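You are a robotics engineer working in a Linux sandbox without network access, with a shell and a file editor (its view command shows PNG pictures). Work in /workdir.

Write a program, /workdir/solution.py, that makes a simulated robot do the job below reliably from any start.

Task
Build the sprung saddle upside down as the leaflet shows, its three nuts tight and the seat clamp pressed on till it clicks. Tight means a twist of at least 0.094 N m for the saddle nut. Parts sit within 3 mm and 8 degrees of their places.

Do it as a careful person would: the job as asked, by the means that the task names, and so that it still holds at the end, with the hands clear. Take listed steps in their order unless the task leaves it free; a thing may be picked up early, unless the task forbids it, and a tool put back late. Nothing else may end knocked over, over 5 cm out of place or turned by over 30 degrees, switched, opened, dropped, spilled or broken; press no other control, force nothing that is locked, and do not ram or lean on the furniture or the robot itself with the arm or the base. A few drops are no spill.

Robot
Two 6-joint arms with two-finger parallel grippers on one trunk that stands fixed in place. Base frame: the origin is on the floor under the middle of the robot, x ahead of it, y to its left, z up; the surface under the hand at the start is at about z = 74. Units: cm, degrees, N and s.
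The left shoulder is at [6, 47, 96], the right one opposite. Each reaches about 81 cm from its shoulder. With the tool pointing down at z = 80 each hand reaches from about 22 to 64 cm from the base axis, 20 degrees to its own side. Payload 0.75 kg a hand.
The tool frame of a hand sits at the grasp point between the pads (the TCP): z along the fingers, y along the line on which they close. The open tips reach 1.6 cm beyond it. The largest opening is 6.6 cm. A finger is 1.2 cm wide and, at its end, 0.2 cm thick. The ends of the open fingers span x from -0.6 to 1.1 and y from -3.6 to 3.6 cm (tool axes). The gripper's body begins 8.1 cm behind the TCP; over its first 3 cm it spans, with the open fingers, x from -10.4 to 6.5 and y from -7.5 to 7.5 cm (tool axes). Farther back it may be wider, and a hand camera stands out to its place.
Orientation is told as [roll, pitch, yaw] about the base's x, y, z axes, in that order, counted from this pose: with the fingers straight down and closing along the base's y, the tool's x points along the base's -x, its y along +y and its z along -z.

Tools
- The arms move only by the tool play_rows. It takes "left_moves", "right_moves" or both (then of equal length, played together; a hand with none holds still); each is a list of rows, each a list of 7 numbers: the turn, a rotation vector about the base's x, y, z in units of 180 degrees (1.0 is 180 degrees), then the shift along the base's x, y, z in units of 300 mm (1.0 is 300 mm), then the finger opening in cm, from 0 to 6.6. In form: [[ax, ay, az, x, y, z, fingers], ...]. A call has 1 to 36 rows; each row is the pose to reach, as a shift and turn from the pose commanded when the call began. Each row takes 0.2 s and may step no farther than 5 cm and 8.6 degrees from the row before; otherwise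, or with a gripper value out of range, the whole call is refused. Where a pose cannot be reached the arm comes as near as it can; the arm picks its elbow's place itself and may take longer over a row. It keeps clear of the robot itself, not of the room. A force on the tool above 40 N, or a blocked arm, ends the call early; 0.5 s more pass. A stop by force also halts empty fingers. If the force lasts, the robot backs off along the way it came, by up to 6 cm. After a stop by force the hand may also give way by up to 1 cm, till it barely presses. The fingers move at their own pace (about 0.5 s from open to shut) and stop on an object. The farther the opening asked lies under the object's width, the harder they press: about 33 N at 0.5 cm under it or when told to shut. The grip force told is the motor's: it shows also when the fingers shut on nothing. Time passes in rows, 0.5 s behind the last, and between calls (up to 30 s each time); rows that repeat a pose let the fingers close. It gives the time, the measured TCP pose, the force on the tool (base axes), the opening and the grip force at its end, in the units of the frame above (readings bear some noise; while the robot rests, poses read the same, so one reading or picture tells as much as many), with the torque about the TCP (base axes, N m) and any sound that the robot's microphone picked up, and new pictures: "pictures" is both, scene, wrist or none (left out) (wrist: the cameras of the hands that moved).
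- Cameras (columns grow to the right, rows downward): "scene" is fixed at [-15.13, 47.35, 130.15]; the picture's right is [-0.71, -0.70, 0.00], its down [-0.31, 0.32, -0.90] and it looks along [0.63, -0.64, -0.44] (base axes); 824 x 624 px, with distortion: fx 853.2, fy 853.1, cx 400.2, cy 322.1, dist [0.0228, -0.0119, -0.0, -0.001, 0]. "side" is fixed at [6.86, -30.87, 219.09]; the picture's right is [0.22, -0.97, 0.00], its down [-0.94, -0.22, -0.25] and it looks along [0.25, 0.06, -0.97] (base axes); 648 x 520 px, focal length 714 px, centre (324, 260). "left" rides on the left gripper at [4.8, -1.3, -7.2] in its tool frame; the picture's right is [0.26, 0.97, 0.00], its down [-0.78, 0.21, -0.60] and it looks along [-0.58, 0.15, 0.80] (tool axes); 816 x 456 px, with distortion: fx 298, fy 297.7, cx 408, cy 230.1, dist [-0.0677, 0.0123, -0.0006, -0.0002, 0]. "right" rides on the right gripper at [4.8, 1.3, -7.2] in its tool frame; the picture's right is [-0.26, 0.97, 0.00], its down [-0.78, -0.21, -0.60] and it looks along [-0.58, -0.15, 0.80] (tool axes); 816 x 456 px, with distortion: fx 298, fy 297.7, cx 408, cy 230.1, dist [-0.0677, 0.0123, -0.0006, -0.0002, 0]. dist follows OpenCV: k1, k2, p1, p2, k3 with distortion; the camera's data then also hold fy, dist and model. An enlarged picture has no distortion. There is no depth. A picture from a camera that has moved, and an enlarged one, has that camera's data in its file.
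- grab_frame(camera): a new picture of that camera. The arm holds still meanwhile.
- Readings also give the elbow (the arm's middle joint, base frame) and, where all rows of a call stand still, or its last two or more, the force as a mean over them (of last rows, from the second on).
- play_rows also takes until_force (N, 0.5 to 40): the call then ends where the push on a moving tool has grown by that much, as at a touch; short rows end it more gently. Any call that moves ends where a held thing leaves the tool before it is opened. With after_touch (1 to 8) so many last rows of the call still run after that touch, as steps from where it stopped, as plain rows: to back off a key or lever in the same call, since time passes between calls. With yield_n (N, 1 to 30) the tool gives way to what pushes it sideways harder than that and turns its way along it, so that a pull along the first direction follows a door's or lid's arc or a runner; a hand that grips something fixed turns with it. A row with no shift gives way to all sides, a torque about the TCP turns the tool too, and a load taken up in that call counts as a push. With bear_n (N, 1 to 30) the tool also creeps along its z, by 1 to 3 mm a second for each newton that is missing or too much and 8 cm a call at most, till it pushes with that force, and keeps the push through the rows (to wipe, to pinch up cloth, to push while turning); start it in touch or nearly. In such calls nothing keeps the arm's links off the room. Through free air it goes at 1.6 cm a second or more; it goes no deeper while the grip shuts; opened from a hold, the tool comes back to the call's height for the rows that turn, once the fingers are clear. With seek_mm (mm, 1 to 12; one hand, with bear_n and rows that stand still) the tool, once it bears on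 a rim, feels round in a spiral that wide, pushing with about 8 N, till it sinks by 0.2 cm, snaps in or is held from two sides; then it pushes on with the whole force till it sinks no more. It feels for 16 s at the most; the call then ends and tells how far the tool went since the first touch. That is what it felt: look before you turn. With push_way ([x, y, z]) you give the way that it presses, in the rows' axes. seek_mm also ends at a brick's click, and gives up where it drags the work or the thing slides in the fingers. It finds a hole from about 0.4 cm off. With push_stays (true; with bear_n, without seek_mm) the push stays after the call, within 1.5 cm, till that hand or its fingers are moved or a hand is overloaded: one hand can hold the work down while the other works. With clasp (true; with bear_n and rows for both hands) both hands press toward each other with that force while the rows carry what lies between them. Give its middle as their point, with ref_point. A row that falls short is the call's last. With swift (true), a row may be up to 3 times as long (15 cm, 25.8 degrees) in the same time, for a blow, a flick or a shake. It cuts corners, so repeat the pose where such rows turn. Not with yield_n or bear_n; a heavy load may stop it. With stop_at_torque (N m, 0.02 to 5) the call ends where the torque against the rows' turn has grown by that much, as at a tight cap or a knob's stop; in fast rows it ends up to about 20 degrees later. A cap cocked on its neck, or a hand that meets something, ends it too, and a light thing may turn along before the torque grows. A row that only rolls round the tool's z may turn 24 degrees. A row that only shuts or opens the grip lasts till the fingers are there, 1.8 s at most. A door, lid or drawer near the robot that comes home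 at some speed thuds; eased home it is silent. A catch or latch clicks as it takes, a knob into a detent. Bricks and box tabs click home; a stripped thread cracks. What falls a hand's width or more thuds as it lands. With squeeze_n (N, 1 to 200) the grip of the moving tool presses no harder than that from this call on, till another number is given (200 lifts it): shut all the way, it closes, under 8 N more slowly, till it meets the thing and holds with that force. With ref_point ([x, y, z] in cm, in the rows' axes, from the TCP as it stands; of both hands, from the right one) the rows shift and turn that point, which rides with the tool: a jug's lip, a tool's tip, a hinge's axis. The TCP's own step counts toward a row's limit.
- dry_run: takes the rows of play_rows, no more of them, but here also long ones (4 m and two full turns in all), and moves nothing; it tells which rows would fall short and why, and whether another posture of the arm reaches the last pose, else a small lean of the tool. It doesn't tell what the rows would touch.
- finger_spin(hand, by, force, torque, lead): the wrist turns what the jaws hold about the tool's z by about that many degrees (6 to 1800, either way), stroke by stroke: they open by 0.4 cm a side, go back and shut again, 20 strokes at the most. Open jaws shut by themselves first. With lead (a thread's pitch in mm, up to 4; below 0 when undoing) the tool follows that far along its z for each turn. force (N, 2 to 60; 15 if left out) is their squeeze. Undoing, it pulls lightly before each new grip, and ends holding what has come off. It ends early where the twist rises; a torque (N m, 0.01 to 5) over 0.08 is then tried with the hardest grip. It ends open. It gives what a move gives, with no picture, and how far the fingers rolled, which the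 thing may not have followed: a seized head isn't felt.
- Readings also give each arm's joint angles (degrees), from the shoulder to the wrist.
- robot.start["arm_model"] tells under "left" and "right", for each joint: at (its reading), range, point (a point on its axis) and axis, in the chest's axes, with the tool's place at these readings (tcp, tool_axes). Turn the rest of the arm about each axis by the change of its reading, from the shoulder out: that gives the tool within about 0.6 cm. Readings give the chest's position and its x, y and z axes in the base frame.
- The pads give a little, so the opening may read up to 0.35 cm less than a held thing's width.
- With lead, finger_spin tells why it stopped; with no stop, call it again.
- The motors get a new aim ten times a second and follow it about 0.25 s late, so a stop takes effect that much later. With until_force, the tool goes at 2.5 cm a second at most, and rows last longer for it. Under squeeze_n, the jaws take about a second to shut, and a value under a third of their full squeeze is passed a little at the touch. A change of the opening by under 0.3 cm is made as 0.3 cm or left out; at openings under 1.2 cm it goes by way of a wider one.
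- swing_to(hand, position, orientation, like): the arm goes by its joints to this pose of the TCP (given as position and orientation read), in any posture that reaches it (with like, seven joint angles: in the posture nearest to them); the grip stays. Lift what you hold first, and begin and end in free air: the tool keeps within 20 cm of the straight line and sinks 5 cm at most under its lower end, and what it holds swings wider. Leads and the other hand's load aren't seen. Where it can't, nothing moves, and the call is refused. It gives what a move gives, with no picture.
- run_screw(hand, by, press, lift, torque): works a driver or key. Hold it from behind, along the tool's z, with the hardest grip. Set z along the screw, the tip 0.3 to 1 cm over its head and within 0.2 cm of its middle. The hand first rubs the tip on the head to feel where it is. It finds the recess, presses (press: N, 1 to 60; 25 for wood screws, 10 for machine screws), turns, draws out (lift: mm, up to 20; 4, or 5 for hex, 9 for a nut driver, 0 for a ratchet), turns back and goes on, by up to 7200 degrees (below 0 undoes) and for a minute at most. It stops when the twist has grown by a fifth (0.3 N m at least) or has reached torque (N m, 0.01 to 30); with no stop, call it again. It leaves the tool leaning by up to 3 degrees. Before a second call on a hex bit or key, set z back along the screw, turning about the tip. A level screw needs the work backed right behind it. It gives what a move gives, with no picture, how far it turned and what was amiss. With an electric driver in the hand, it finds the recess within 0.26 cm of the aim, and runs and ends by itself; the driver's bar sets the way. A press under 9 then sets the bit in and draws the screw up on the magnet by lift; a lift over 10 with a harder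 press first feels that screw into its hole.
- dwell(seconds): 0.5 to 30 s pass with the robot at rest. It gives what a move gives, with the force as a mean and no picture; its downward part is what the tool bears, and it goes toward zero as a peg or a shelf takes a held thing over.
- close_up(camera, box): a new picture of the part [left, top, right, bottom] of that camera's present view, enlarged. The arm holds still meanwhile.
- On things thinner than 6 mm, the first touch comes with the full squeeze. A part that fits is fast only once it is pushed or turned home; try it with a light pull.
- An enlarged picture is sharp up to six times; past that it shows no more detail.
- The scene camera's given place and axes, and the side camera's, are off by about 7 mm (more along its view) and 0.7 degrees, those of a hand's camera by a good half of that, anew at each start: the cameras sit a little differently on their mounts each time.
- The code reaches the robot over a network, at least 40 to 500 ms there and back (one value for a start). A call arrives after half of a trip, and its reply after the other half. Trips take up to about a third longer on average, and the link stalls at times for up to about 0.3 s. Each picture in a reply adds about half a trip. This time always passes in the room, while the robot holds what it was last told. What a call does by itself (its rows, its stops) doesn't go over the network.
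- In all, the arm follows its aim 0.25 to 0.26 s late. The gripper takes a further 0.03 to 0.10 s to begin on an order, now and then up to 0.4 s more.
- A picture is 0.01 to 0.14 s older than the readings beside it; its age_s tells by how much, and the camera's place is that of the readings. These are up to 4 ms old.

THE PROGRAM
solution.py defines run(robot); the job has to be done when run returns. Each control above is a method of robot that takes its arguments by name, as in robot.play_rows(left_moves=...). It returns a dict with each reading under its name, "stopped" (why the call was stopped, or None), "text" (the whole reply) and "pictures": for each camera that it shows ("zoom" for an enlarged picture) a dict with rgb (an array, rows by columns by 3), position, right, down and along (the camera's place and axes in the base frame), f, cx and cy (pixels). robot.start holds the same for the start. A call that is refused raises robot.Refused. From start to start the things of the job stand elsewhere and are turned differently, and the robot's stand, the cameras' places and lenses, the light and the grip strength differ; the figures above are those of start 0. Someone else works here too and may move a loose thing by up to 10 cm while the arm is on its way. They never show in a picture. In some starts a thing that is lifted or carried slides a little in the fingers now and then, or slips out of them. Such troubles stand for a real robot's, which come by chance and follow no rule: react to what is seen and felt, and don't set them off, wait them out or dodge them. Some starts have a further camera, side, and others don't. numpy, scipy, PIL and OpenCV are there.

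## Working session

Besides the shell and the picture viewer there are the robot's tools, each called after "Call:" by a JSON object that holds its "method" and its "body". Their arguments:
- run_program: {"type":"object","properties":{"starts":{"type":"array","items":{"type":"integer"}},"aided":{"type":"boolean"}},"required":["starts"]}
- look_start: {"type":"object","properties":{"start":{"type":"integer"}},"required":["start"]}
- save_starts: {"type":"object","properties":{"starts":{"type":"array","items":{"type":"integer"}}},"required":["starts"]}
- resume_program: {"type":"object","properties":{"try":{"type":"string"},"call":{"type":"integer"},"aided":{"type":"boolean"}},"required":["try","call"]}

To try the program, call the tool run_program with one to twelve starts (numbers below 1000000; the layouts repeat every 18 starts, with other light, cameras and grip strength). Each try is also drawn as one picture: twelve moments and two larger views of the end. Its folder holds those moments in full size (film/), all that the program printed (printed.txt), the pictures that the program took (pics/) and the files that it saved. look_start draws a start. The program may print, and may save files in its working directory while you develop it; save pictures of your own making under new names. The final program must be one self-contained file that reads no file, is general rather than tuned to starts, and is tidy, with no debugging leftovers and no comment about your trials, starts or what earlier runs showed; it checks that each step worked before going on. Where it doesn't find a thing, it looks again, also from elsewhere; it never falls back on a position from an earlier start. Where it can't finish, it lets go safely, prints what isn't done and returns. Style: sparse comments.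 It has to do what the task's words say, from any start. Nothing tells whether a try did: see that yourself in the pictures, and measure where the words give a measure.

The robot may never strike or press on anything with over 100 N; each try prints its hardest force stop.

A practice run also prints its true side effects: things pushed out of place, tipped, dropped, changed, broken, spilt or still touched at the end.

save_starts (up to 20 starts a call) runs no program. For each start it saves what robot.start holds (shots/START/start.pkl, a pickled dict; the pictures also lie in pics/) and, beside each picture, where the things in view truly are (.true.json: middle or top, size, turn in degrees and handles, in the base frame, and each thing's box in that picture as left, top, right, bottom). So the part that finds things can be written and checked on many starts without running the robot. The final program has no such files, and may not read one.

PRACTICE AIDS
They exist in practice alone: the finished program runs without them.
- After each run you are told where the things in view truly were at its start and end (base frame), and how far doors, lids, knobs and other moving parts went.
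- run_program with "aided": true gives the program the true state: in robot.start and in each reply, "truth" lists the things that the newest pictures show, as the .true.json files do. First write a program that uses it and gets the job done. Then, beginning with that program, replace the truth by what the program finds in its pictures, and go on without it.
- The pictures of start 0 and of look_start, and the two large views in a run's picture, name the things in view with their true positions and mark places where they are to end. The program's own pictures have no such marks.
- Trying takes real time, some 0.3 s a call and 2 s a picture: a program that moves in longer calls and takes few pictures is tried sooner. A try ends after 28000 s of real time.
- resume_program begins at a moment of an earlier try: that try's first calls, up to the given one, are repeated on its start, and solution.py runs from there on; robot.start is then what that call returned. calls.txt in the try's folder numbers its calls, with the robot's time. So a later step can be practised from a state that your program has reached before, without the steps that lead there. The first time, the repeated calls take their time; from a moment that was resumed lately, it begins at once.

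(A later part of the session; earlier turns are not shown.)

```bash
cd /workdir; cat src/f_site.py src/g_plan.py
```

```text
# ---------------------------------------------------------------- the work place

class Part:
    def __init__(self, kind, T):
        self.kind, self.T, self.fitted, self.misses = kind, T, False, 0

    @property
    def thing(self):
        return self.kind.shape, self.T

    @property
    def place(self):
        return carry(self.T, self.kind.middle)

    @property
    def in_pan(self):
        return floor_under(self.place) == PLATE

    @property
    def skin(self):
        return carry(self.T, self.kind.shape.skin(0.6))


class Relief:
    """Height of everything over the table, widened by several margins."""

    CELL, CORNER, SIZE = 0.2, np.array([-60, -85]), np.array([600, 850])

    def __init__(self, things):
        self.maps = {0: np.full(self.SIZE, TABLE, np.float32)}
        for hull in sorted((carry(T, hull) for shape, T in things for hull in shape.hulls), key=lambda h: h[:, 2].max()):
            cv2.fillConvexPoly(self.maps[0], cv2.convexHull(self.cells(hull)[:, ::-1].copy()), float(hull[:, 2].max()))

    def cells(self, points):
        return ((points[..., :2] - self.CORNER) / self.CELL + 0.5).clip(0, self.SIZE - 1).astype(np.int32)

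    def height(self, points, margin=0):
        if margin not in self.maps:
            self.maps[margin] = cv2.dilate(self.maps[0], round_brush(round(margin / self.CELL)))
        cells = self.cells(points)
        return self.maps[margin][cells[..., 0], cells[..., 1]]

    def room(self, points, margin):
        """The least height of a set of points over what is near them."""
        return (points[..., 2] - self.height(points, margin)).min(-1)

    def admits(self, part):
        skin = part.skin
        return np.mean(skin[:, 2] < self.height(skin) - 0.5) < 0.2


def on_peg(points):
    return (norm(points[..., None, :2] - np.array(NUT_PEGS + WASHER_PEGS)[:, :2], axis=-1) < 0.6).any(-1)


def floor_under(points):
    x, y = points[..., 0], points[..., 1]
    pan = abs(y - 1) < np.interp(x, (-12, -5, -1, 4, 8, 11), (1, 2.3, 4.2, 8, 9, 6), left=-1, right=-1)
    return np.select([pan, on_peg(points), (abs(x) < 15) & (abs(y) < 32.5)], [PLATE, NUT_PEGS[0][2], BOARD_TOP], TABLE)


def rests_near(part, degrees, cm):
    """The poses of rest on a level floor that the part is that close to, or else its own."""
    T, found = part.T, []
    for rest in part.kind.rests if part.kind is not FRAME else ():
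        heading = T[:2, 2 if rest else 0]
        guess = pose(T[:3, 3]) @ spin(Z, np.arctan2(heading[1], heading[0]) / DEG) @ spin(Y, rest)
        axes = (1, 2) if part.kind is CLAMP else [2]
        off = max(min(angle(guess[:3, k], side * T[:3, k]) for side in (1, -1)) for k in axes)
        guess = part.kind.laid(guess, floor_under(part.place))
        if off < degrees and abs(guess[2, 3] - T[2, 3]) < cm:
            found.append(guess)
    return found or [T]


def at_rest(part, degrees=6, cm=0.3):
    return rests_near(part, degrees, cm)[0]


def best_places(scans, shape, postures, shifts, samples):
    """For each posture, the score and the pose where the shape matches the pictures best."""
    found = []
    for T in postures:
        scores = sum(scan.scores([(shape, T)], shifts, samples) for scan in scans) / len(scans) ** 0.5
        found.append((scores.max(), shifted(T, shifts[scores.argmax()])))
    return sorted(found, key=lambda entry: -entry[0])


class Chart:
    """A plan of the places where the pictures show edges that nothing known accounts for."""

    CELL = 0.4

    def __init__(self, views, known, low, high, in_pan):
        xs, ys = (np.arange(a, b, self.CELL) for a, b in zip(low, high))
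        self.spots, self.scans = grid(xs, ys, [0]), {view: Scan(view, 3) for view in views}
        self.spots[:, 2] = floor_under(self.spots)
        edges, free = sum(view.busy(self.spots + 0.6 * Z, known) for view in views)
        self.busy = (edges / (free + 1e-8)).reshape(len(xs), len(ys))
        self.wanted = (self.spots[:, 2] == PLATE) == in_pan
        self.tiles = np.floor(self.spots[:, :2] / 4.8) @ [100, 1]

    def views_of(self, place):
        around = place + grid((-1.5, 0, 1.5), (-1.5, 0, 1.5), [0.5])
        worth = {view: view.sees(around).mean() / norm(view.eye - place) ** 2 for view in self.scans}
        ranked = sorted(worth, key=lambda view: -worth[view])
        return [view for view in ranked[:4] if worth[view] >= 0.3 * worth[ranked[0]]]

    def filling(self, shape, T):
        """For each spot, how busy the plan is under the shape when it is shifted there."""
        cells = np.round(carry(T, shape.skin(0.3))[:, :2] / self.CELL).astype(int)
        foot = np.zeros(2 * abs(cells).max(0) + 1)
        foot[tuple((cells + abs(cells).max(0)).T)] = 1
        return self.wanted * cv2.filter2D(np.minimum(self.busy / 0.14, 1), -1, foot / foot.sum()).ravel()

    def under(self, part):
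        return Relief([part.thing]).height(self.spots, 0.4).reshape(self.busy.shape) > TABLE

    def busy_under(self, part):
        under = self.under(part)
        return self.busy[under].sum() / max(under.sum(), 1)

    def likely(self, kind):
        """Parts of the kind where they would match the pictures, the best first."""
        postures = list(kind.postures(min(50 / kind.radius, 20), kind.rests + kind.leans))
        fillings, found, near = np.array([self.filling(kind.shape, T) for T in postures]), [], {}
        for T, fitting in zip(postures, fillings > max(0.3, (0.5 if kind.flat else 0.75) * fillings.max())):
            for tile in np.unique(self.tiles[fitting]):
                spots = self.spots[fitting & (self.tiles == tile)]
                middle = spots.mean(0)
                if tile not in near:
                    near[tile] = [self.scans[view] for view in self.views_of(middle)]
                found += best_places(near[tile], kind.shape, [shifted(T, middle)], spots - middle, 40)
        return [Part(kind, T) for _, T in sorted(found, key=lambda entry: -entry[0])]


class Site:
    """What is known about the board, the saddle, the leaflet and the parts."""

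    def __init__(self):
        self.saddle, self.robot, self.leaflet = np.eye(4), None, None
        self.parts, self.mistaken, self.last_lost = [], [], None

    @property
    def nest(self):
        return [(BOARD, np.eye(4)), (SADDLE, self.saddle)]

    def things(self, without=()):
        return [part.thing for part in self.parts if part not in without]

    def loose(self, kind):
        return [part for part in self.parts if part.kind is kind and not part.fitted]

    def missing(self, kind):
        return kind.count - sum(part.kind is kind for part in self.parts)

    def lose(self, part):
        self.parts.remove(part)
        self.mistaken.append((part.kind, part.place))
        self.last_lost = part.place

    def relief(self, *without, unseen=False):
        """With unseen, it allows for parts that have not been found."""
        if self.robot is None:
            return Relief([])
        leaflet = (ANY_LEAFLET, np.eye(4)) if self.leaflet is None else (LEAFLET, self.leaflet)
        return Relief(self.nest + [(ROBOT, self.robot), leaflet] + [(ANY_PART, np.eye(4))] * unseen + self.things(without))

    def look(self, arm, part=None, margin=0):
        """A picture, and an enlarged one round a part. They correct the arm's model and the saddle's place."""
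        views = [arm.view()]
        self.register(arm, views[0])
        if part:
            views.append(arm.view(views[0].box_round(part.place, 2 * part.kind.radius + margin)))
        self.track_saddle(arm, views)
        return views

    def fit_board(self, arm, view):
        arm.place(view)
        view.screens = view.fingers + self.things() + self.nest[1:]
        pivot = carry(view.T, 20 * Z)
        prior = arm.sensitivity(pivot)[1]
        spread = (np.sqrt(np.diag(np.linalg.inv(prior))) * view.f[0] / [1, 1, 1, 20, 20, 20]).max()
        reaches = np.geomspace(np.clip(4 * spread, 6, 16), 3, 4).round().astype(int)
        return Fit([(view, self.nest[:1])], pivot, prior, reaches)

    def register(self, arm, view):
        fit, before = self.fit_board(arm, view), (arm.base, arm.doubt)
        if fit.score < 0.45 and fit.count > 80:
            steps = np.linspace(-2.4, 2.4, 33)
            shifts = grid(steps, steps, [0])
            scores = Scan(view, 3).scores(self.nest[:1], shifts, 200, whole=False) - 0.03 * norm(shifts, axis=1)
            arm.base = shifted(arm.base, -shifts[scores.argmax()])
            arm.loosen(1.5, 1.5)
            wide = self.fit_board(arm, view)
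            if wide.score > max(fit.score + 0.15, 0.5):
                fit = wide
            else:
                arm.base, arm.doubt = before
        if fit.score > 0.33 and fit.count > 30:
            arm.correct(fit)
        arm.place(view)
        return fit

    def track_saddle(self, arm, views):
        """The saddle has some play in its nest."""
        for view in views:
            view.screens = view.fingers + self.things()
        sights, pivot = [(view, self.nest[1:]) for view in views], carry(self.saddle, PLATE * Z)
        spread = np.linalg.inv(arm.sensitivity(pivot)[1])
        play = np.diag([0, 0, 0.5 * DEG, 0.1, 0.1, 0]) ** 2
        fit = Fit(sights, pivot, np.linalg.inv(spread + play), (8, 5, 3, 3))
        if fit.score < 0.42 and fit.count > 120:
            steps = np.arange(-1.4, 1.5, 0.15)
            found = best_places([Scan(views[0], 3)], SADDLE, [spin(Z, yaw) for yaw in range(-7, 8)], grid(steps, steps, [0]), 200)
            wide = Fit(sights, pivot, np.linalg.inv(spread + 64 * play), (10, 6, 4, 3), twist_between(self.saddle, found[0][1], pivot))
            fit, play = (wide, 64 * play) if wide.score > fit.score + 0.08 else (fit, play)
        if fit.score > 0.33 and fit.count > 60:
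            own = nudged(np.eye(4), play @ fit.prior @ fit.twist, pivot)
            arm.correct(fit, own)
            self.saddle = own @ self.saddle
            for part in self.parts:
                part.T = own @ part.T if part.fitted else part.T
        for view in views:
            arm.place(view)
        return fit

    def find_board(self, arm, view):
        """Searches the arm's picture for the saddle, and counts the arm's place from the board from then on."""
        middle = view.at_height(view.centre, TABLE) * [1, 1, 0]
        found = best_places([Scan(view, 4)], SADDLE, [pose(middle) @ spin(Z, yaw) for yaw in range(-32, 33, 4)],
                            grid(np.arange(-22, 22, 0.6), np.arange(-30, 30, 0.6), [0]), 120)
        base, doubt, fits = arm.base, arm.doubt, []
        arm.loosen(8, 8)
        for _, T in found[:4]:
            arm.base = inv(T) @ base
            arm.place(view)
            pivot = carry(view.T, 20 * Z)
            fits.append((Fit([(view, self.nest)], pivot, arm.sensitivity(pivot)[1], (20, 16, 12, 8, 6, 4, 3, 3)), arm.base))
        fit, arm.base = max(fits, key=lambda entry: entry[0].score)
        if fit.score < 0.45 or fit.count < 300:
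            arm.base, arm.doubt = base, doubt
            return False
        arm.correct(fit)
        arm.place(view)
        self.robot = arm.base @ inv(arm.shoulder)
        return True

    def refit(self, part, views, turn_sd, shift_sd, reaches=(12, 7, 4, 3), axes=np.eye(3)):
        """Moves a part that is about where it is believed to be onto its edges, and tells how well it matches."""
        for view in views:
            view.screens = view.fingers + self.things([part]) + self.nest[1:]
        fit = Fit([(view, [part.thing]) for view in views], part.place, stiffness(turn_sd, shift_sd, axes), reaches)
        part.T = fit.move @ part.T
        return fit.score * min(fit.count / 25, 1)

    def find_leaflet(self, views):
        for view in views:
            view.screens = view.fingers + self.nest[1:]
        scans, found = [Scan(view, 5) for view in views], []
        for y in (-15, 0, 15):
            postures = [pose((30, y, 0)) @ spin(Z, yaw) for yaw in range(-24, 25, 4)]
            found += best_places(scans, LEAFLET, postures, grid(np.arange(-8, 12, 0.8), np.arange(-8, 8, 0.8), [0]), 100)[:3]
        prior = stiffness((0.1, 0.1, 3), (1, 1, 0.05))
        fit, T = max(((Fit([(view, [(LEAFLET, T)]) for view in views], carry(T, 80 * Z), prior), T) for _, T in found),
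                     key=lambda entry: entry[0].score)
        if fit.score > 0.4:
            self.leaflet = fit.move @ T

    def find_parts(self, views, low, high):
        """Searches the pictures between two corners for the missing parts: first round the saddle, then in it.

        It takes on those that show clearly and tells the doubtful ones, the best first.
        """
        scored = []
        for in_pan in (False, True)[:1 + (self.last_lost is not None)]:
            if not any(map(self.missing, KINDS)):
                break
            for view in views:
                view.screens = view.fingers + self.things() + self.nest[1:] * (not in_pan)
                view.screens += [] if self.leaflet is None else [(LEAFLET, self.leaflet)]
            chart = Chart(views, self.nest, low, high, in_pan)
            for kind in KINDS:
                while had := self.missing(kind):
                    scored = sorted(scored + self.measure_likely(chart, kind), key=score_of, reverse=True)
                    for score, part in scored:
                        if score > 0.7 and self.accepts(part):
                            self.parts.append(part)
                            chart.busy[chart.under(part)] = 0
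                    if had == self.missing(kind):
                        break
        return [part for _, part in scored]

    def measure_likely(self, chart, kind):
        tried, scored = [], []
        for part in filter(self.relief().admits, chart.likely(kind)):
            if sum(norm(part.place - place) < kind.radius for place in tried) < 2 + 2 * (kind.sides <= 2):
                tried.append(part.place)
                near = chart.views_of(part.place)
                self.refit(part, near, 8, 0.5, (8, 6, 4))
                score = self.refit(part, near, 5, 0.2, (4, 3)) + 0.3 * chart.busy_under(part)
                part.T = at_rest(part, 40 if on_peg(part.place) else 10)
                doubt = sum(kind is k and norm(part.place - place) < 1 for k, place in self.mistaken)
                doubt += part.in_pan
                scored += [(score - 0.08 * doubt, part)] * bool(score > 0.4)
            if len(tried) > 6 + 3 * self.missing(kind):
                break
        return scored

    def accepts(self, part):
        alone = all(norm(part.place - other.place) > 1 for other in self.parts)
        return self.missing(part.kind) and alone and self.relief().admits(part)


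# ---------------------------------------------------------------- planning

def hand_room(relief, hands, opening, margin):
    """Room under the fingers and under the gripper's body at each of the hand poses."""
    tips = np.vstack([carry(T, shape.skin(0.5)) for shape, T in fingers(opening)])
    return relief.room(carry(hands, tips[tips[:, 2] > -5.1]), margin), relief.room(carry(hands, BODY.skin(2.0)), margin + 1)


def posture_cost(arm, hands):
    q = arm.joints(hands) / DEG
    bend = np.maximum(q[..., 2] - 11.2, 1)
    cost = (40 / bend) ** 2 + (q[..., 3] / 50) ** 2 + (q[..., 5] / 170) ** 4 + (np.maximum(40 - q[..., 4], 0) / 12) ** 2
    return np.where((q > LOW / DEG + 6).all(-1) & (q < HIGH / DEG - 6).all(-1), cost, np.inf)


def hand_costs(arm, relief, hands, opening, rise, leeway=0.0):
    """How awkward it is to work at each hand pose, coming down to it from so far above."""
    cost = posture_cost(arm, hands) + 0.3 * posture_cost(arm, shifted(hands, rise * Z)) + 40 * hands[..., 2, 1] ** 2
    usable = (cost < 14) & (hands[..., 2, 2] < -0.5)
    cost[~usable] = np.inf
    if usable.any():
        tips, body = hand_room(relief, hands[usable], opening, 0.2)
        near = np.minimum(*hand_room(relief, hands[usable], opening, 0.6))
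        cost[usable] += np.where((tips > 0.05 - leeway) & (body > 0.4 - leeway), 2.0 * (near < 0) + 3.0 * (tips < 0.05) + np.maximum(2 - body, 0), np.inf)
    return cost


def route(arm, relief, goal, opening):
    """A way by the joints to the goal, lifted and drawn in just enough to clear everything."""
    ends = np.array([arm.q, goal])
    lifts = np.radians([[0, -up, pull, 0, -pull / 2, 0] for up in (0, 3, 6, 10, 15, 22, 32) for pull in (0, 16)])
    lifts[:, 1] -= lifts[:, 2] * 0.65
    options = sorted(itertools.product(lifts, lifts), key=lambda pair: norm(pair[0]) + norm(pair[1]))
    choice = (np.inf, None)
    for a, b in options:
        effort = norm(a) + norm(b)
        if effort > choice[0]:
            break
        stops = np.array([ends[0], ends[0] + a, ends[1] + b, ends[1]])
        if (stops[1:3] < LOW).any() or (stops[1:3] > HIGH).any():
            continue
        path = np.vstack([np.linspace(p, q, 2 + int(norm((q - p) * [55, 55, 40, 20, 20, 11]) / 1.5))
                          for p, q in itertools.pairwise(stops)])
        hands = arm.hand(path)
        room = np.minimum(*hand_room(relief, hands, opening, 1.0))
        if arm.held:
            room = np.minimum(room, relief.room(carry(hands @ arm.grip, arm.held.kind.shape.skin(1.0)), 1.0))
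        away = np.minimum(*(norm(hands[:, :3, 3] - hands[k, :3, 3], axis=1) for k in (0, -1)))
        wanted = np.minimum(1.8, min(room[0], room[-1]) - 0.3 + 0.7 * away)
        cost = effort + 2 * np.maximum(wanted - room, 0).max()
        if cost < choice[0]:
            choice = (cost, stops[1:])
    if choice[0] > 4:
        raise Trouble(f"no free way for the {arm.side} arm")
    return choice[1]


def outlooks(arm, relief, spots, height):
    """Hand poses that have the camera at that height, and how well it sees each of the spots from them."""
    turns = np.array([spin(Z, yaw) @ spin(Y, lean) @ pose(R=DOWN) for yaw in range(0, 360, 30) for lean in (15, 35)])
    eye = arm.mount[:3, 3]
    hands = np.vstack([shifted(turns, place) for place in grid(range(-22, 15, 9), range(-45, 46, 9), [height])])
    hands[:, :3, 3] -= hands[:, :3, :3] @ eye
    hands = hands[posture_cost(arm, hands) < 6]
    hands = hands[np.minimum(*hand_room(relief, hands, WIDE, 2.0)) > 2.5]
    points = carry(np.linalg.inv(hands), spots)
    x, y, z = np.moveaxis(carry(inv(arm.mount), points), -1, 0)
    seen = (abs(x) < 1.15 * z) & (abs(y) < 0.68 * z)
    for shape, T in fingers(WIDE):
        seen[seen] = ~shape.hides(carry(inv(T), points[seen]), carry(inv(T), eye), 0.3)
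    steepness = (height - spots[:, 2]) / norm(points - eye, axis=-1)
    return hands, seen * np.clip((steepness - 0.6) / 0.25, 0, 1)


class Stand:
    """A pose for a part, with the cost of working there for each arm, grip and way round."""

    def __init__(self, arms, relief, kind, T, turns, rise=3.5, lean_sd=30):
        self.T, self.turns, self.rise = T, turns, rise
        self.hands = T @ turns @ kind.grips[:, None]
        self.costs = np.array([hand_costs(arm, relief, self.hands, kind.gap, rise, 0.1 * kind.flat) for arm in arms])
        self.costs += (np.arccos(-self.hands[..., 2, 2].clip(-1, 1)) / (lean_sd * DEG)) ** 2


def relay_stands(arms, relief, kind):
    """Free, level places where a part can be put down to be taken anew."""
    spots = grid(np.arange(-12, 13, 2), np.arange(-26, 29, 2), [BOARD_TOP])
    spots = spots[relief.height(spots, min(kind.radius + 1.2, 6)) < BOARD_TOP + 0.05]
    chosen = []
    for weights in ((1, 1), (1, 0.1), (0.1, 1)) * 2:
        far = sum(w * np.maximum(norm((spots - arm.base[:3, 3])[:, :2], axis=1) - 45, 0) ** 2 for w, arm in zip(weights, arms))
        far = far + 150 * (relief.height(spots, kind.radius + 3.0) > BOARD_TOP + 1.6) + 0.01 * (spots[:, 1] - 10) ** 2
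        chosen += [k for k in np.argsort(far) if all(norm(spots[k] - spots[j]) > 5 for j in chosen)][:1]
    parts = [Part(kind, shifted(T, spots[k])) for k in chosen for T in kind.postures(30, kind.rests[:2])]
    return [Stand(arms, relief, kind, part.T, kind.turns) for part in parts if relief.room(part.skin, 0.6) > -0.1]


def first_leg(sources, goal, relays, toll):
    """The cost of the cheapest chain of moves, its source, arm and grip, and the stand that it first leads to."""
    stands = [goal] + relays
    costs = np.array([stand.costs.min(-1) for stand in stands])
    to_go = np.r_[0, np.full(len(relays), np.inf)]
    for _ in range(3):
        onward = (costs + to_go[:, None, None]).min(0)
        to_go[1:] = (costs[1:] + onward).min((1, 2)) + toll
    total = np.array([source.costs.min(-1) + costs + to_go[:, None, None] for source in sources])
    source, k, arm, grip = np.unravel_index(total.argmin(), total.shape)
    return total.min(), source, arm, grip, stands[k]


def spanner_pose(arm, place):
    """The least lean, and the way to lean, with which the arm can roll its fingers round a nut at that place."""
    away = place - arm.base[:3, 3]
    for lean in (0, 4, 9, 14, 19, 24, 30, 36):
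        frame = spin(Z, np.arctan2(away[1], away[0]) / DEG) @ spin(Y, -lean) @ pose(R=DOWN)
        if arm.joints(pose(place) @ frame @ pose(-TIP * Z))[2] > 40 * DEG:
            return lean, frame
    return np.inf, None
```

```bash
cd /workdir; cat src/h_job.py
```

```text
# ---------------------------------------------------------------- looking, taking and putting

AREA = np.array([[-21.0, -44], [25, 48]])


class Worker:
    def __init__(self, robot):
        self.robot, self.site = robot, Site()
        self.left, self.right = self.arms = [Arm(robot, side) for side in ("left", "right")]
        self.working, self.eyes = None, []

    # -- getting about

    def relief(self, arm):
        return self.site.relief(arm.held, unseen=True)

    def park(self, arm):
        home = inverse(inv(arm.shoulder) @ pose((28, 48 * arm.sign, 106), DOWN))
        arm.follow(route(arm, self.relief(arm), home, arm.opening), learn=False)
        self.working = None

    def engage(self, arm):
        """Gets the other arm out of this one's way."""
        if self.working not in (None, arm):
            self.park(self.working)
        self.working = arm

    def travel(self, arm, hand, opening=None):
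        self.engage(arm)
        path = route(arm, self.relief(arm), arm.joints(hand), max(arm.opening, opening or 0))
        arm.follow(path, opening=opening, learn=False)

    def settle(self, arm, hand, points, across=0.05, height=0.15, tries=8):
        """Brings the hand to a pose, and tells whether the given points of it came within the tolerances."""
        points = np.atleast_2d(points)
        targets = carry(hand, points)
        for k in range(tries + 1):
            miss = carry(arm.hand(), points) - targets
            level, off = k and abs(miss[:, 2].mean()) < height, norm(miss[:, :2], axis=1).max()
            if level and off < across or k == tries:
                break
            if level and off < 0.25:
                arm.trim_wrist(points, targets)
            else:
                arm.glide(hand)
        if off > 0.35 + across or abs(miss[:, 2].mean()) > 0.45 + height:
            raise Trouble(f"the {arm.side} hand does not get to its place")
        return level and off < 1.5 * across

    # -- finding things

    def find_board(self, arm):
        site = self.site
        if site.robot is not None:
            arm.base = site.robot @ arm.shoulder
        for x, y, yaw in ((28, 14, 0), (26, 28, 0), (30, -2, 0), (34, 10, 40), (34, 10, -40)):
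            if site.robot is None:
                self.travel(arm, pose((x, y * arm.sign, 104)) @ spin(Z, yaw) @ pose(R=DOWN))
            else:
                self.look_round(arm, grid((-10, 0, 10), (-10, 0, 10, 20), [PLATE]), 106, 1, register=False)
            if arm.mount is arm.drawn_mount:
                arm.find_mount()
            view = arm.view()
            if site.find_board(arm, view):
                return view
        raise Trouble("the saddle is nowhere to be seen")

    def look_round(self, arm, spots, height, count, need=None, register=True):
        """Looks at the spots from so many new places; need tells how much each spot still wants looking at."""
        need = np.ones(len(spots)) if need is None else need
        hands, seen = outlooks(arm, self.relief(arm), spots, height)
        eyes, views = (hands @ arm.mount)[:, :3, 3], []
        for _ in range(count):
            worth = seen @ need / (1 + 0.05 * posture_cost(arm, hands) + 0.05 * norm(arm.joints(hands) - arm.q, axis=1))
            for eye in self.eyes[-8:]:
                worth *= np.where(norm(eyes - eye, axis=1) < 5, 0.2, 1)
            if worth.any():
                k = worth.argmax()
                self.travel(arm, hands[k], WIDE)
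                self.eyes.append(eyes[k])
                need *= 1 - 0.6 * seen[k]
                views += self.site.look(arm) if register else []
        return views

    def survey(self, arms, low, high, height, count):
        spots = grid(*(np.arange(a, b + 1, 4) for a, b in zip(low, high)), [76])
        need = np.ones(len(spots))
        return [view for arm in arms for view in self.look_round(arm, spots, height, count, need)]

    def take_stock(self):
        for arm in self.arms:
            arm.rebase()
        self.park(self.left)
        spots = grid(*(np.arange(a, b + 1, 4) for a, b in AREA.T), [76])
        views = []
        for arm in (self.right, self.left):
            views.append(self.find_board(arm))
            own = (spots[:, 1] - 5) * arm.sign > -4
            views += self.look_round(arm, spots[own], 103, 5)
        self.site.find_leaflet(views)
        self.find_parts(views, *AREA)

    def arms_for(self, place):
        return sorted(self.arms, key=lambda arm: norm(arm.base[:3, 3] - place) - 8 * (arm is self.working))

    def find_parts(self, views, low, high):
        """Searches the pictures, and has a closer look at each doubtful find."""
        site, wrong = self.site, []
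        for part in site.find_parts(views, low, high):
            if site.accepts(part) and wrong.count(part.kind) < 4:
                arm = self.arms_for(part.place)[0]
                self.look_round(arm, part.place[None], 95, 1, register=False)
                site.parts.append(part)
                if self.measure(arm, part) < 0.4:
                    site.parts.remove(part)
                    site.mistaken.append((part.kind, part.place))
                    wrong.append(part.kind)

    def search(self):
        """Looks for what is missing: round where it was last seen, then everywhere from several heights."""
        site = self.site
        rounds = [(self.arms[::-1] if self.working is self.right else self.arms, *AREA, z, 5) for z in (100, 106)]
        if site.last_lost is not None:
            low, high = (np.clip(site.last_lost[:2] + reach, *AREA) for reach in (-13, 13))
            rounds.insert(0, (self.arms_for(site.last_lost)[:1], low, high, 99, 4))
        for arms, low, high, height, count in rounds:
            if site.leaflet is None or any(map(site.missing, KINDS)):
                views = self.survey(arms, low, high, height, count)
                if site.leaflet is None:
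                    site.find_leaflet(views)
                self.find_parts(views, low, high)

    def lose(self, part, why):
        self.site.lose(part)
        raise Trouble(f"the {part.kind.name} {why}")

    # -- measuring from close by

    def measure(self, arm, part):
        """Fits a loose part to new pictures, and tells how well it matches."""
        whole, close = self.site.look(arm, part, 2.5)
        believed = part.T

        def fit_from(T):
            part.T = T
            self.site.refit(part, [whole], (3, 3, 10), (0.6, 0.6, 0.15))
            rest = at_rest(part)
            level, part.T = rest is not part.T, rest
            tilt, rise = (0.3, 0.03) if level else (2, 0.1)
            score = self.site.refit(part, [close], (tilt, tilt, 5), (0.2, 0.2, rise), (10, 6, 4, 3))
            return score + 0.04 * level, part.T

        rests, rolls = rests_near(part, 35, 0.6), {NUT: (0, 20, 40), CLAMP: (0, 9, -9)}.get(part.kind, [0])
        tries = [fit_from(T) for T in [believed] + [rest @ spin(Z, roll) for rest in rests for roll in rolls]]
        if max(map(score_of, tries)) < 0.54:
            steps, middle = np.arange(-1.5, 1.6, 0.1), carry(believed, part.kind.middle)
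            postures = [nudged(believed, np.r_[yaw * DEG * Z, 0 * Z], middle) for yaw in range(-24, 25, 6)] + rests
            found = best_places([Scan(close, 6)], part.kind.shape, postures, grid(steps, steps, [0]), 80)
            tries += [fit_from(T) for _, T in found[:3]]
        score, T = max(tries, key=score_of)
        part.T = T if score > 0.32 else believed
        return score

    def sight(self, arm, part):
        if self.measure(arm, part) <= 0.32:
            self.lose(part, "is not where it was")

    def feel_grip(self, arm, least=0.2):
        """Measures how the held part sits between the fingers."""
        part, kind = arm.held, arm.held.kind
        if not arm.has(kind):
            raise Trouble(f"the {kind.name} has slipped")
        whole, close = views = self.site.look(arm, part, 1.5)
        hand = arm.hand()
        axes, pad = hand[:3, :3], carry(hand, kind.pad)
        whole.screens = close.screens = close.fingers + self.site.nest[1:]

        def fit_from(T, reaches=(8, 5, 3, 3)):
            aside = carry(inv(hand) @ T, kind.spot)[1]
            T = shifted(T, (np.clip(aside, -0.05, 0.05) - aside) * axes[:, 1])
            fit = Fit([(close, [(kind.shape, T)])], pad, stiffness((2, 6, 2), (0.2, 0.04, 0.2), axes), reaches)
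            beyond = carry(inv(hand) @ fit.move @ T, kind.spot)[2] - TIP - 0.35
            return fit.score - (kind is not FRAME) * max(beyond, 0), fit.move @ T

        def pitched(T, degrees, pivot):
            return nudged(T, np.r_[axes[:, 1] * degrees * DEG, 0 * Z], pivot)

        def climb(T):
            top = max((fit_from(T), fit_from(T, (20, 12, 7, 4, 3))), key=score_of)
            for _ in range(4):
                spot = carry(top[1], kind.spot)
                others = [shifted(top[1], 0.1 * sign * axes[:, k]) for k in (0, 2) for sign in (1, -1)]
                others += [shifted(pitched(top[1], degrees, spot), depth * unit(spot - close.eye))
                           for degrees in (0, 8, -8) for depth in (0, 0.25, -0.25)]
                new = max(map(fit_from, others), key=score_of)
                if new[0] < top[0] + 0.015:
                    break
                top = new
            return top

        tries = [climb(part.T)]
        if tries[0][0] < 0.6:
            postures = [pitched(part.T, degrees, pad) for degrees in range(-54, 55, 6)]
            slides = grid(np.arange(-1.2, 1.3, 0.08), [0], np.arange(-0.8, 1.3, 0.08)) @ axes.T
            tries += [climb(T) for _, T in best_places([Scan(close, 5)], kind.shape, postures, slides, 80)[:3]]
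        score, T = max(tries, key=lambda entry: entry[0] + 0.03 * (entry is tries[0]))
        if score < least:
            raise Trouble(f"it cannot be seen how the {kind.name} sits in the fingers")
        if score > 0.2:
            part.T, arm.grip = T, inv(hand) @ T
        return score, views

    # -- taking and putting

    def pick(self, arm, part, hand, grip):
        kind, expected = part.kind, part.place
        self.travel(arm, shifted(hand, 3.5 * Z), kind.gap)
        self.sight(arm, part)
        if norm(part.place - expected) > 0.6:
            raise Trouble(f"the {kind.name} has moved")
        hand = nearest(part.T @ kind.turns @ grip, hand)
        part.T = hand @ inv(grip)
        room = hand_room(self.site.relief(part), hand, kind.gap, 0)[0] if kind.sink else 1
        self.settle(arm, shifted(hand, 1.2 * Z), kind.pad, 0.2, 0.4)
        if room > kind.sink:
            self.settle(arm, shifted(hand, -kind.sink * Z), kind.pad, 0.07)
        else:
            # A leaning hand slides forward as it presses on the floor.
            hand = shifted(hand, -0.45 * hand[:3, 2] * [1, 1, 0] * (kind is WASHER))
            self.settle(arm, shifted(hand, 0.2 * Z), kind.pad, 0.07)
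            arm.glide(shifted(hand, -kind.sink * Z), learn=False)
        arm.set_fingers(0.0, squeeze_n=kind.squeeze)
        arm.play([arm.aim] * 3)
        if not arm.has(kind):
            part.misses += 1
            if part.misses % 3 == 0:
                self.site.lose(part)
            raise Trouble(f"the fingers missed the {kind.name}")
        arm.held, arm.grip = part, inv(arm.hand()) @ part.T
        arm.grip[1, 3] -= carry(arm.grip, kind.spot)[1]
        rise = max(3, 1 - self.site.relief(part).room(part.skin, 0) * part.in_pan)
        arm.glide(shifted(arm.hand(), rise * Z), learn=False)
        self.feel_grip(arm)

    def aligned(self, arm, hand, T, level=True):
        """The hand pose next to the given one that puts the held part at T, or unless level only at its place."""
        kind = arm.held.kind
        if kind.sides <= 2:
            return nearest(T @ kind.turns @ inv(arm.grip), hand)
        R = (hand @ arm.grip)[:3, :3]
        if level:
            R = swing(R[:, 2], T[:3, 2] * np.sign(R[:, 2] @ T[:3, 2])) @ R
        return pose(T[:3, 3], R) @ inv(arm.grip)

    def hand_for(self, arm, stand, slant=0):
        """The best hand pose that brings the held part to the stand, or None. It may stay tilted by the slant."""
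        kind, pad = arm.held.kind, pose(arm.held.kind.pad)
        hands = stand.T @ stand.turns @ inv(arm.grip) @ pad @ spin(Y, slant) @ inv(pad)
        under = carry(stand.T, kind.corners)[:, 2].min() - carry(hands[0] @ arm.grip, kind.corners)[:, 2].min()
        hands = shifted(hands, (max(under, 0) if slant else 0) * Z)
        hands = np.vstack([shifted(hands, rise * Z) for rise in (0, 0.2, 0.45)])
        costs = hand_costs(arm, self.site.relief(arm.held), hands, kind.gap, stand.rise, 0.15)
        costs += np.repeat([0, 1.5, 4], len(stand.turns))
        return next((hands[k] for k in np.argsort(costs)[:12] if costs[k] < np.inf and arm.clears_robot(hands[k])), None)

    def let_go(self, arm, rise):
        part, arm.held = arm.held, None
        part.T = arm.hand() @ arm.grip
        arm.set_fingers(part.kind.gap)
        arm.glide(shifted(arm.hand(), rise * Z), learn=False)

    def set_down(self, arm, stand=None):
        """Puts the held part down at the stand, or else wherever it can be taken up well."""
        part, kind = arm.held, arm.held.kind
        hand = stand and self.hand_for(arm, stand)
        if hand is None:
            stands = sorted(relay_stands(self.arms, self.site.relief(part), kind), key=lambda stand: stand.costs.min())
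            hands = (self.hand_for(arm, stand, slant) for slant in (0, 15, -15, 30, -30, 50, -50) for stand in stands)
            hand = next((hand for hand in hands if hand is not None), None)
        if hand is None:
            raise Trouble(f"there is no place to put the {kind.name} down")
        T = hand @ arm.grip
        self.travel(arm, shifted(hand, 2.5 * Z))
        self.feel_grip(arm, -np.inf)
        hand = self.aligned(arm, hand, T)
        self.settle(arm, shifted(hand, 0.8 * Z), arm.grip[:3, 3], 0.4, 0.4)
        self.settle(arm, hand, arm.grip[:3, 3], 0.3, 0.12, tries=4)
        self.let_go(arm, 3.5)
        part.T = at_rest(part, 55 if kind.flat else 10, 1.5)
        self.sight(arm, part)

    def take(self, kind, goal):
        """Picks up a part of the kind, and tells the arm and the next stand on the way to the goal."""
        parts = [part for part in self.site.loose(kind) if part.in_pan] or self.site.loose(kind)
        if not parts:
            raise Trouble(f"a {kind.name} is nowhere to be seen")
        sources = [Stand(self.arms, self.site.relief(part), kind, at_rest(part), kind.turns) for part in parts]
        relays, toll = [], 8 if kind is WASHER else 4
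        for _ in range(60):
            cost, n, k, grip, stand = first_leg(sources, goal, relays, toll)
            if not relays and not cost < min(source.costs.min() for source in sources) + goal.costs.min() + 6:
                relays = relay_stands(self.arms, self.site.relief(), kind)
                cost, n, k, grip, stand = first_leg(sources, goal, relays, toll)
            if cost == np.inf:
                break
            arm, source = self.arms[k], sources[n]
            self.engage(arm)
            ways = [(s, s.costs[k, grip].argmin()) for s in (source, stand)]
            barred = [(s, way) for s, way in ways if not arm.clears_robot(s.hands[grip, way])]
            for s, way in barred:
                s.costs[k, grip, way] = np.inf
            if not barred:
                self.pick(arm, parts[n], source.hands[grip, ways[0][1]], kind.grips[grip])
                return arm, stand
        self.lose(parts[0], "cannot be brought from where it is")

    def recover(self):
        """After a trouble: notes a lost part, and lifts the hand clear."""
        arm = self.working
        if arm is None:
            return
        if arm.held:
            arm.held.T = arm.hand() @ arm.grip
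        if arm.held and not arm.has(arm.held.kind):
            self.site.lose(arm.held)
            arm.held = None
        if not arm.held:
            arm.set_fingers(min(arm.opening + 1.0, WIDE))
        relief = self.relief(arm)
        room = relief.room(arm.held.skin, 0.4) if arm.held else hand_room(relief, arm.hand(), arm.opening, 0.4)[0]
        arm.trim[:] = 0
        arm.aim_known = False
        arm.glide(shifted(arm.hand(), np.clip(1.5 - room, 0.3, 10) * Z), learn=False)


def nearest(hands, hand):
    return hands[norm(hands[:, :3, :3] - hand[:3, :3], axis=(1, 2)).argmin()]
```

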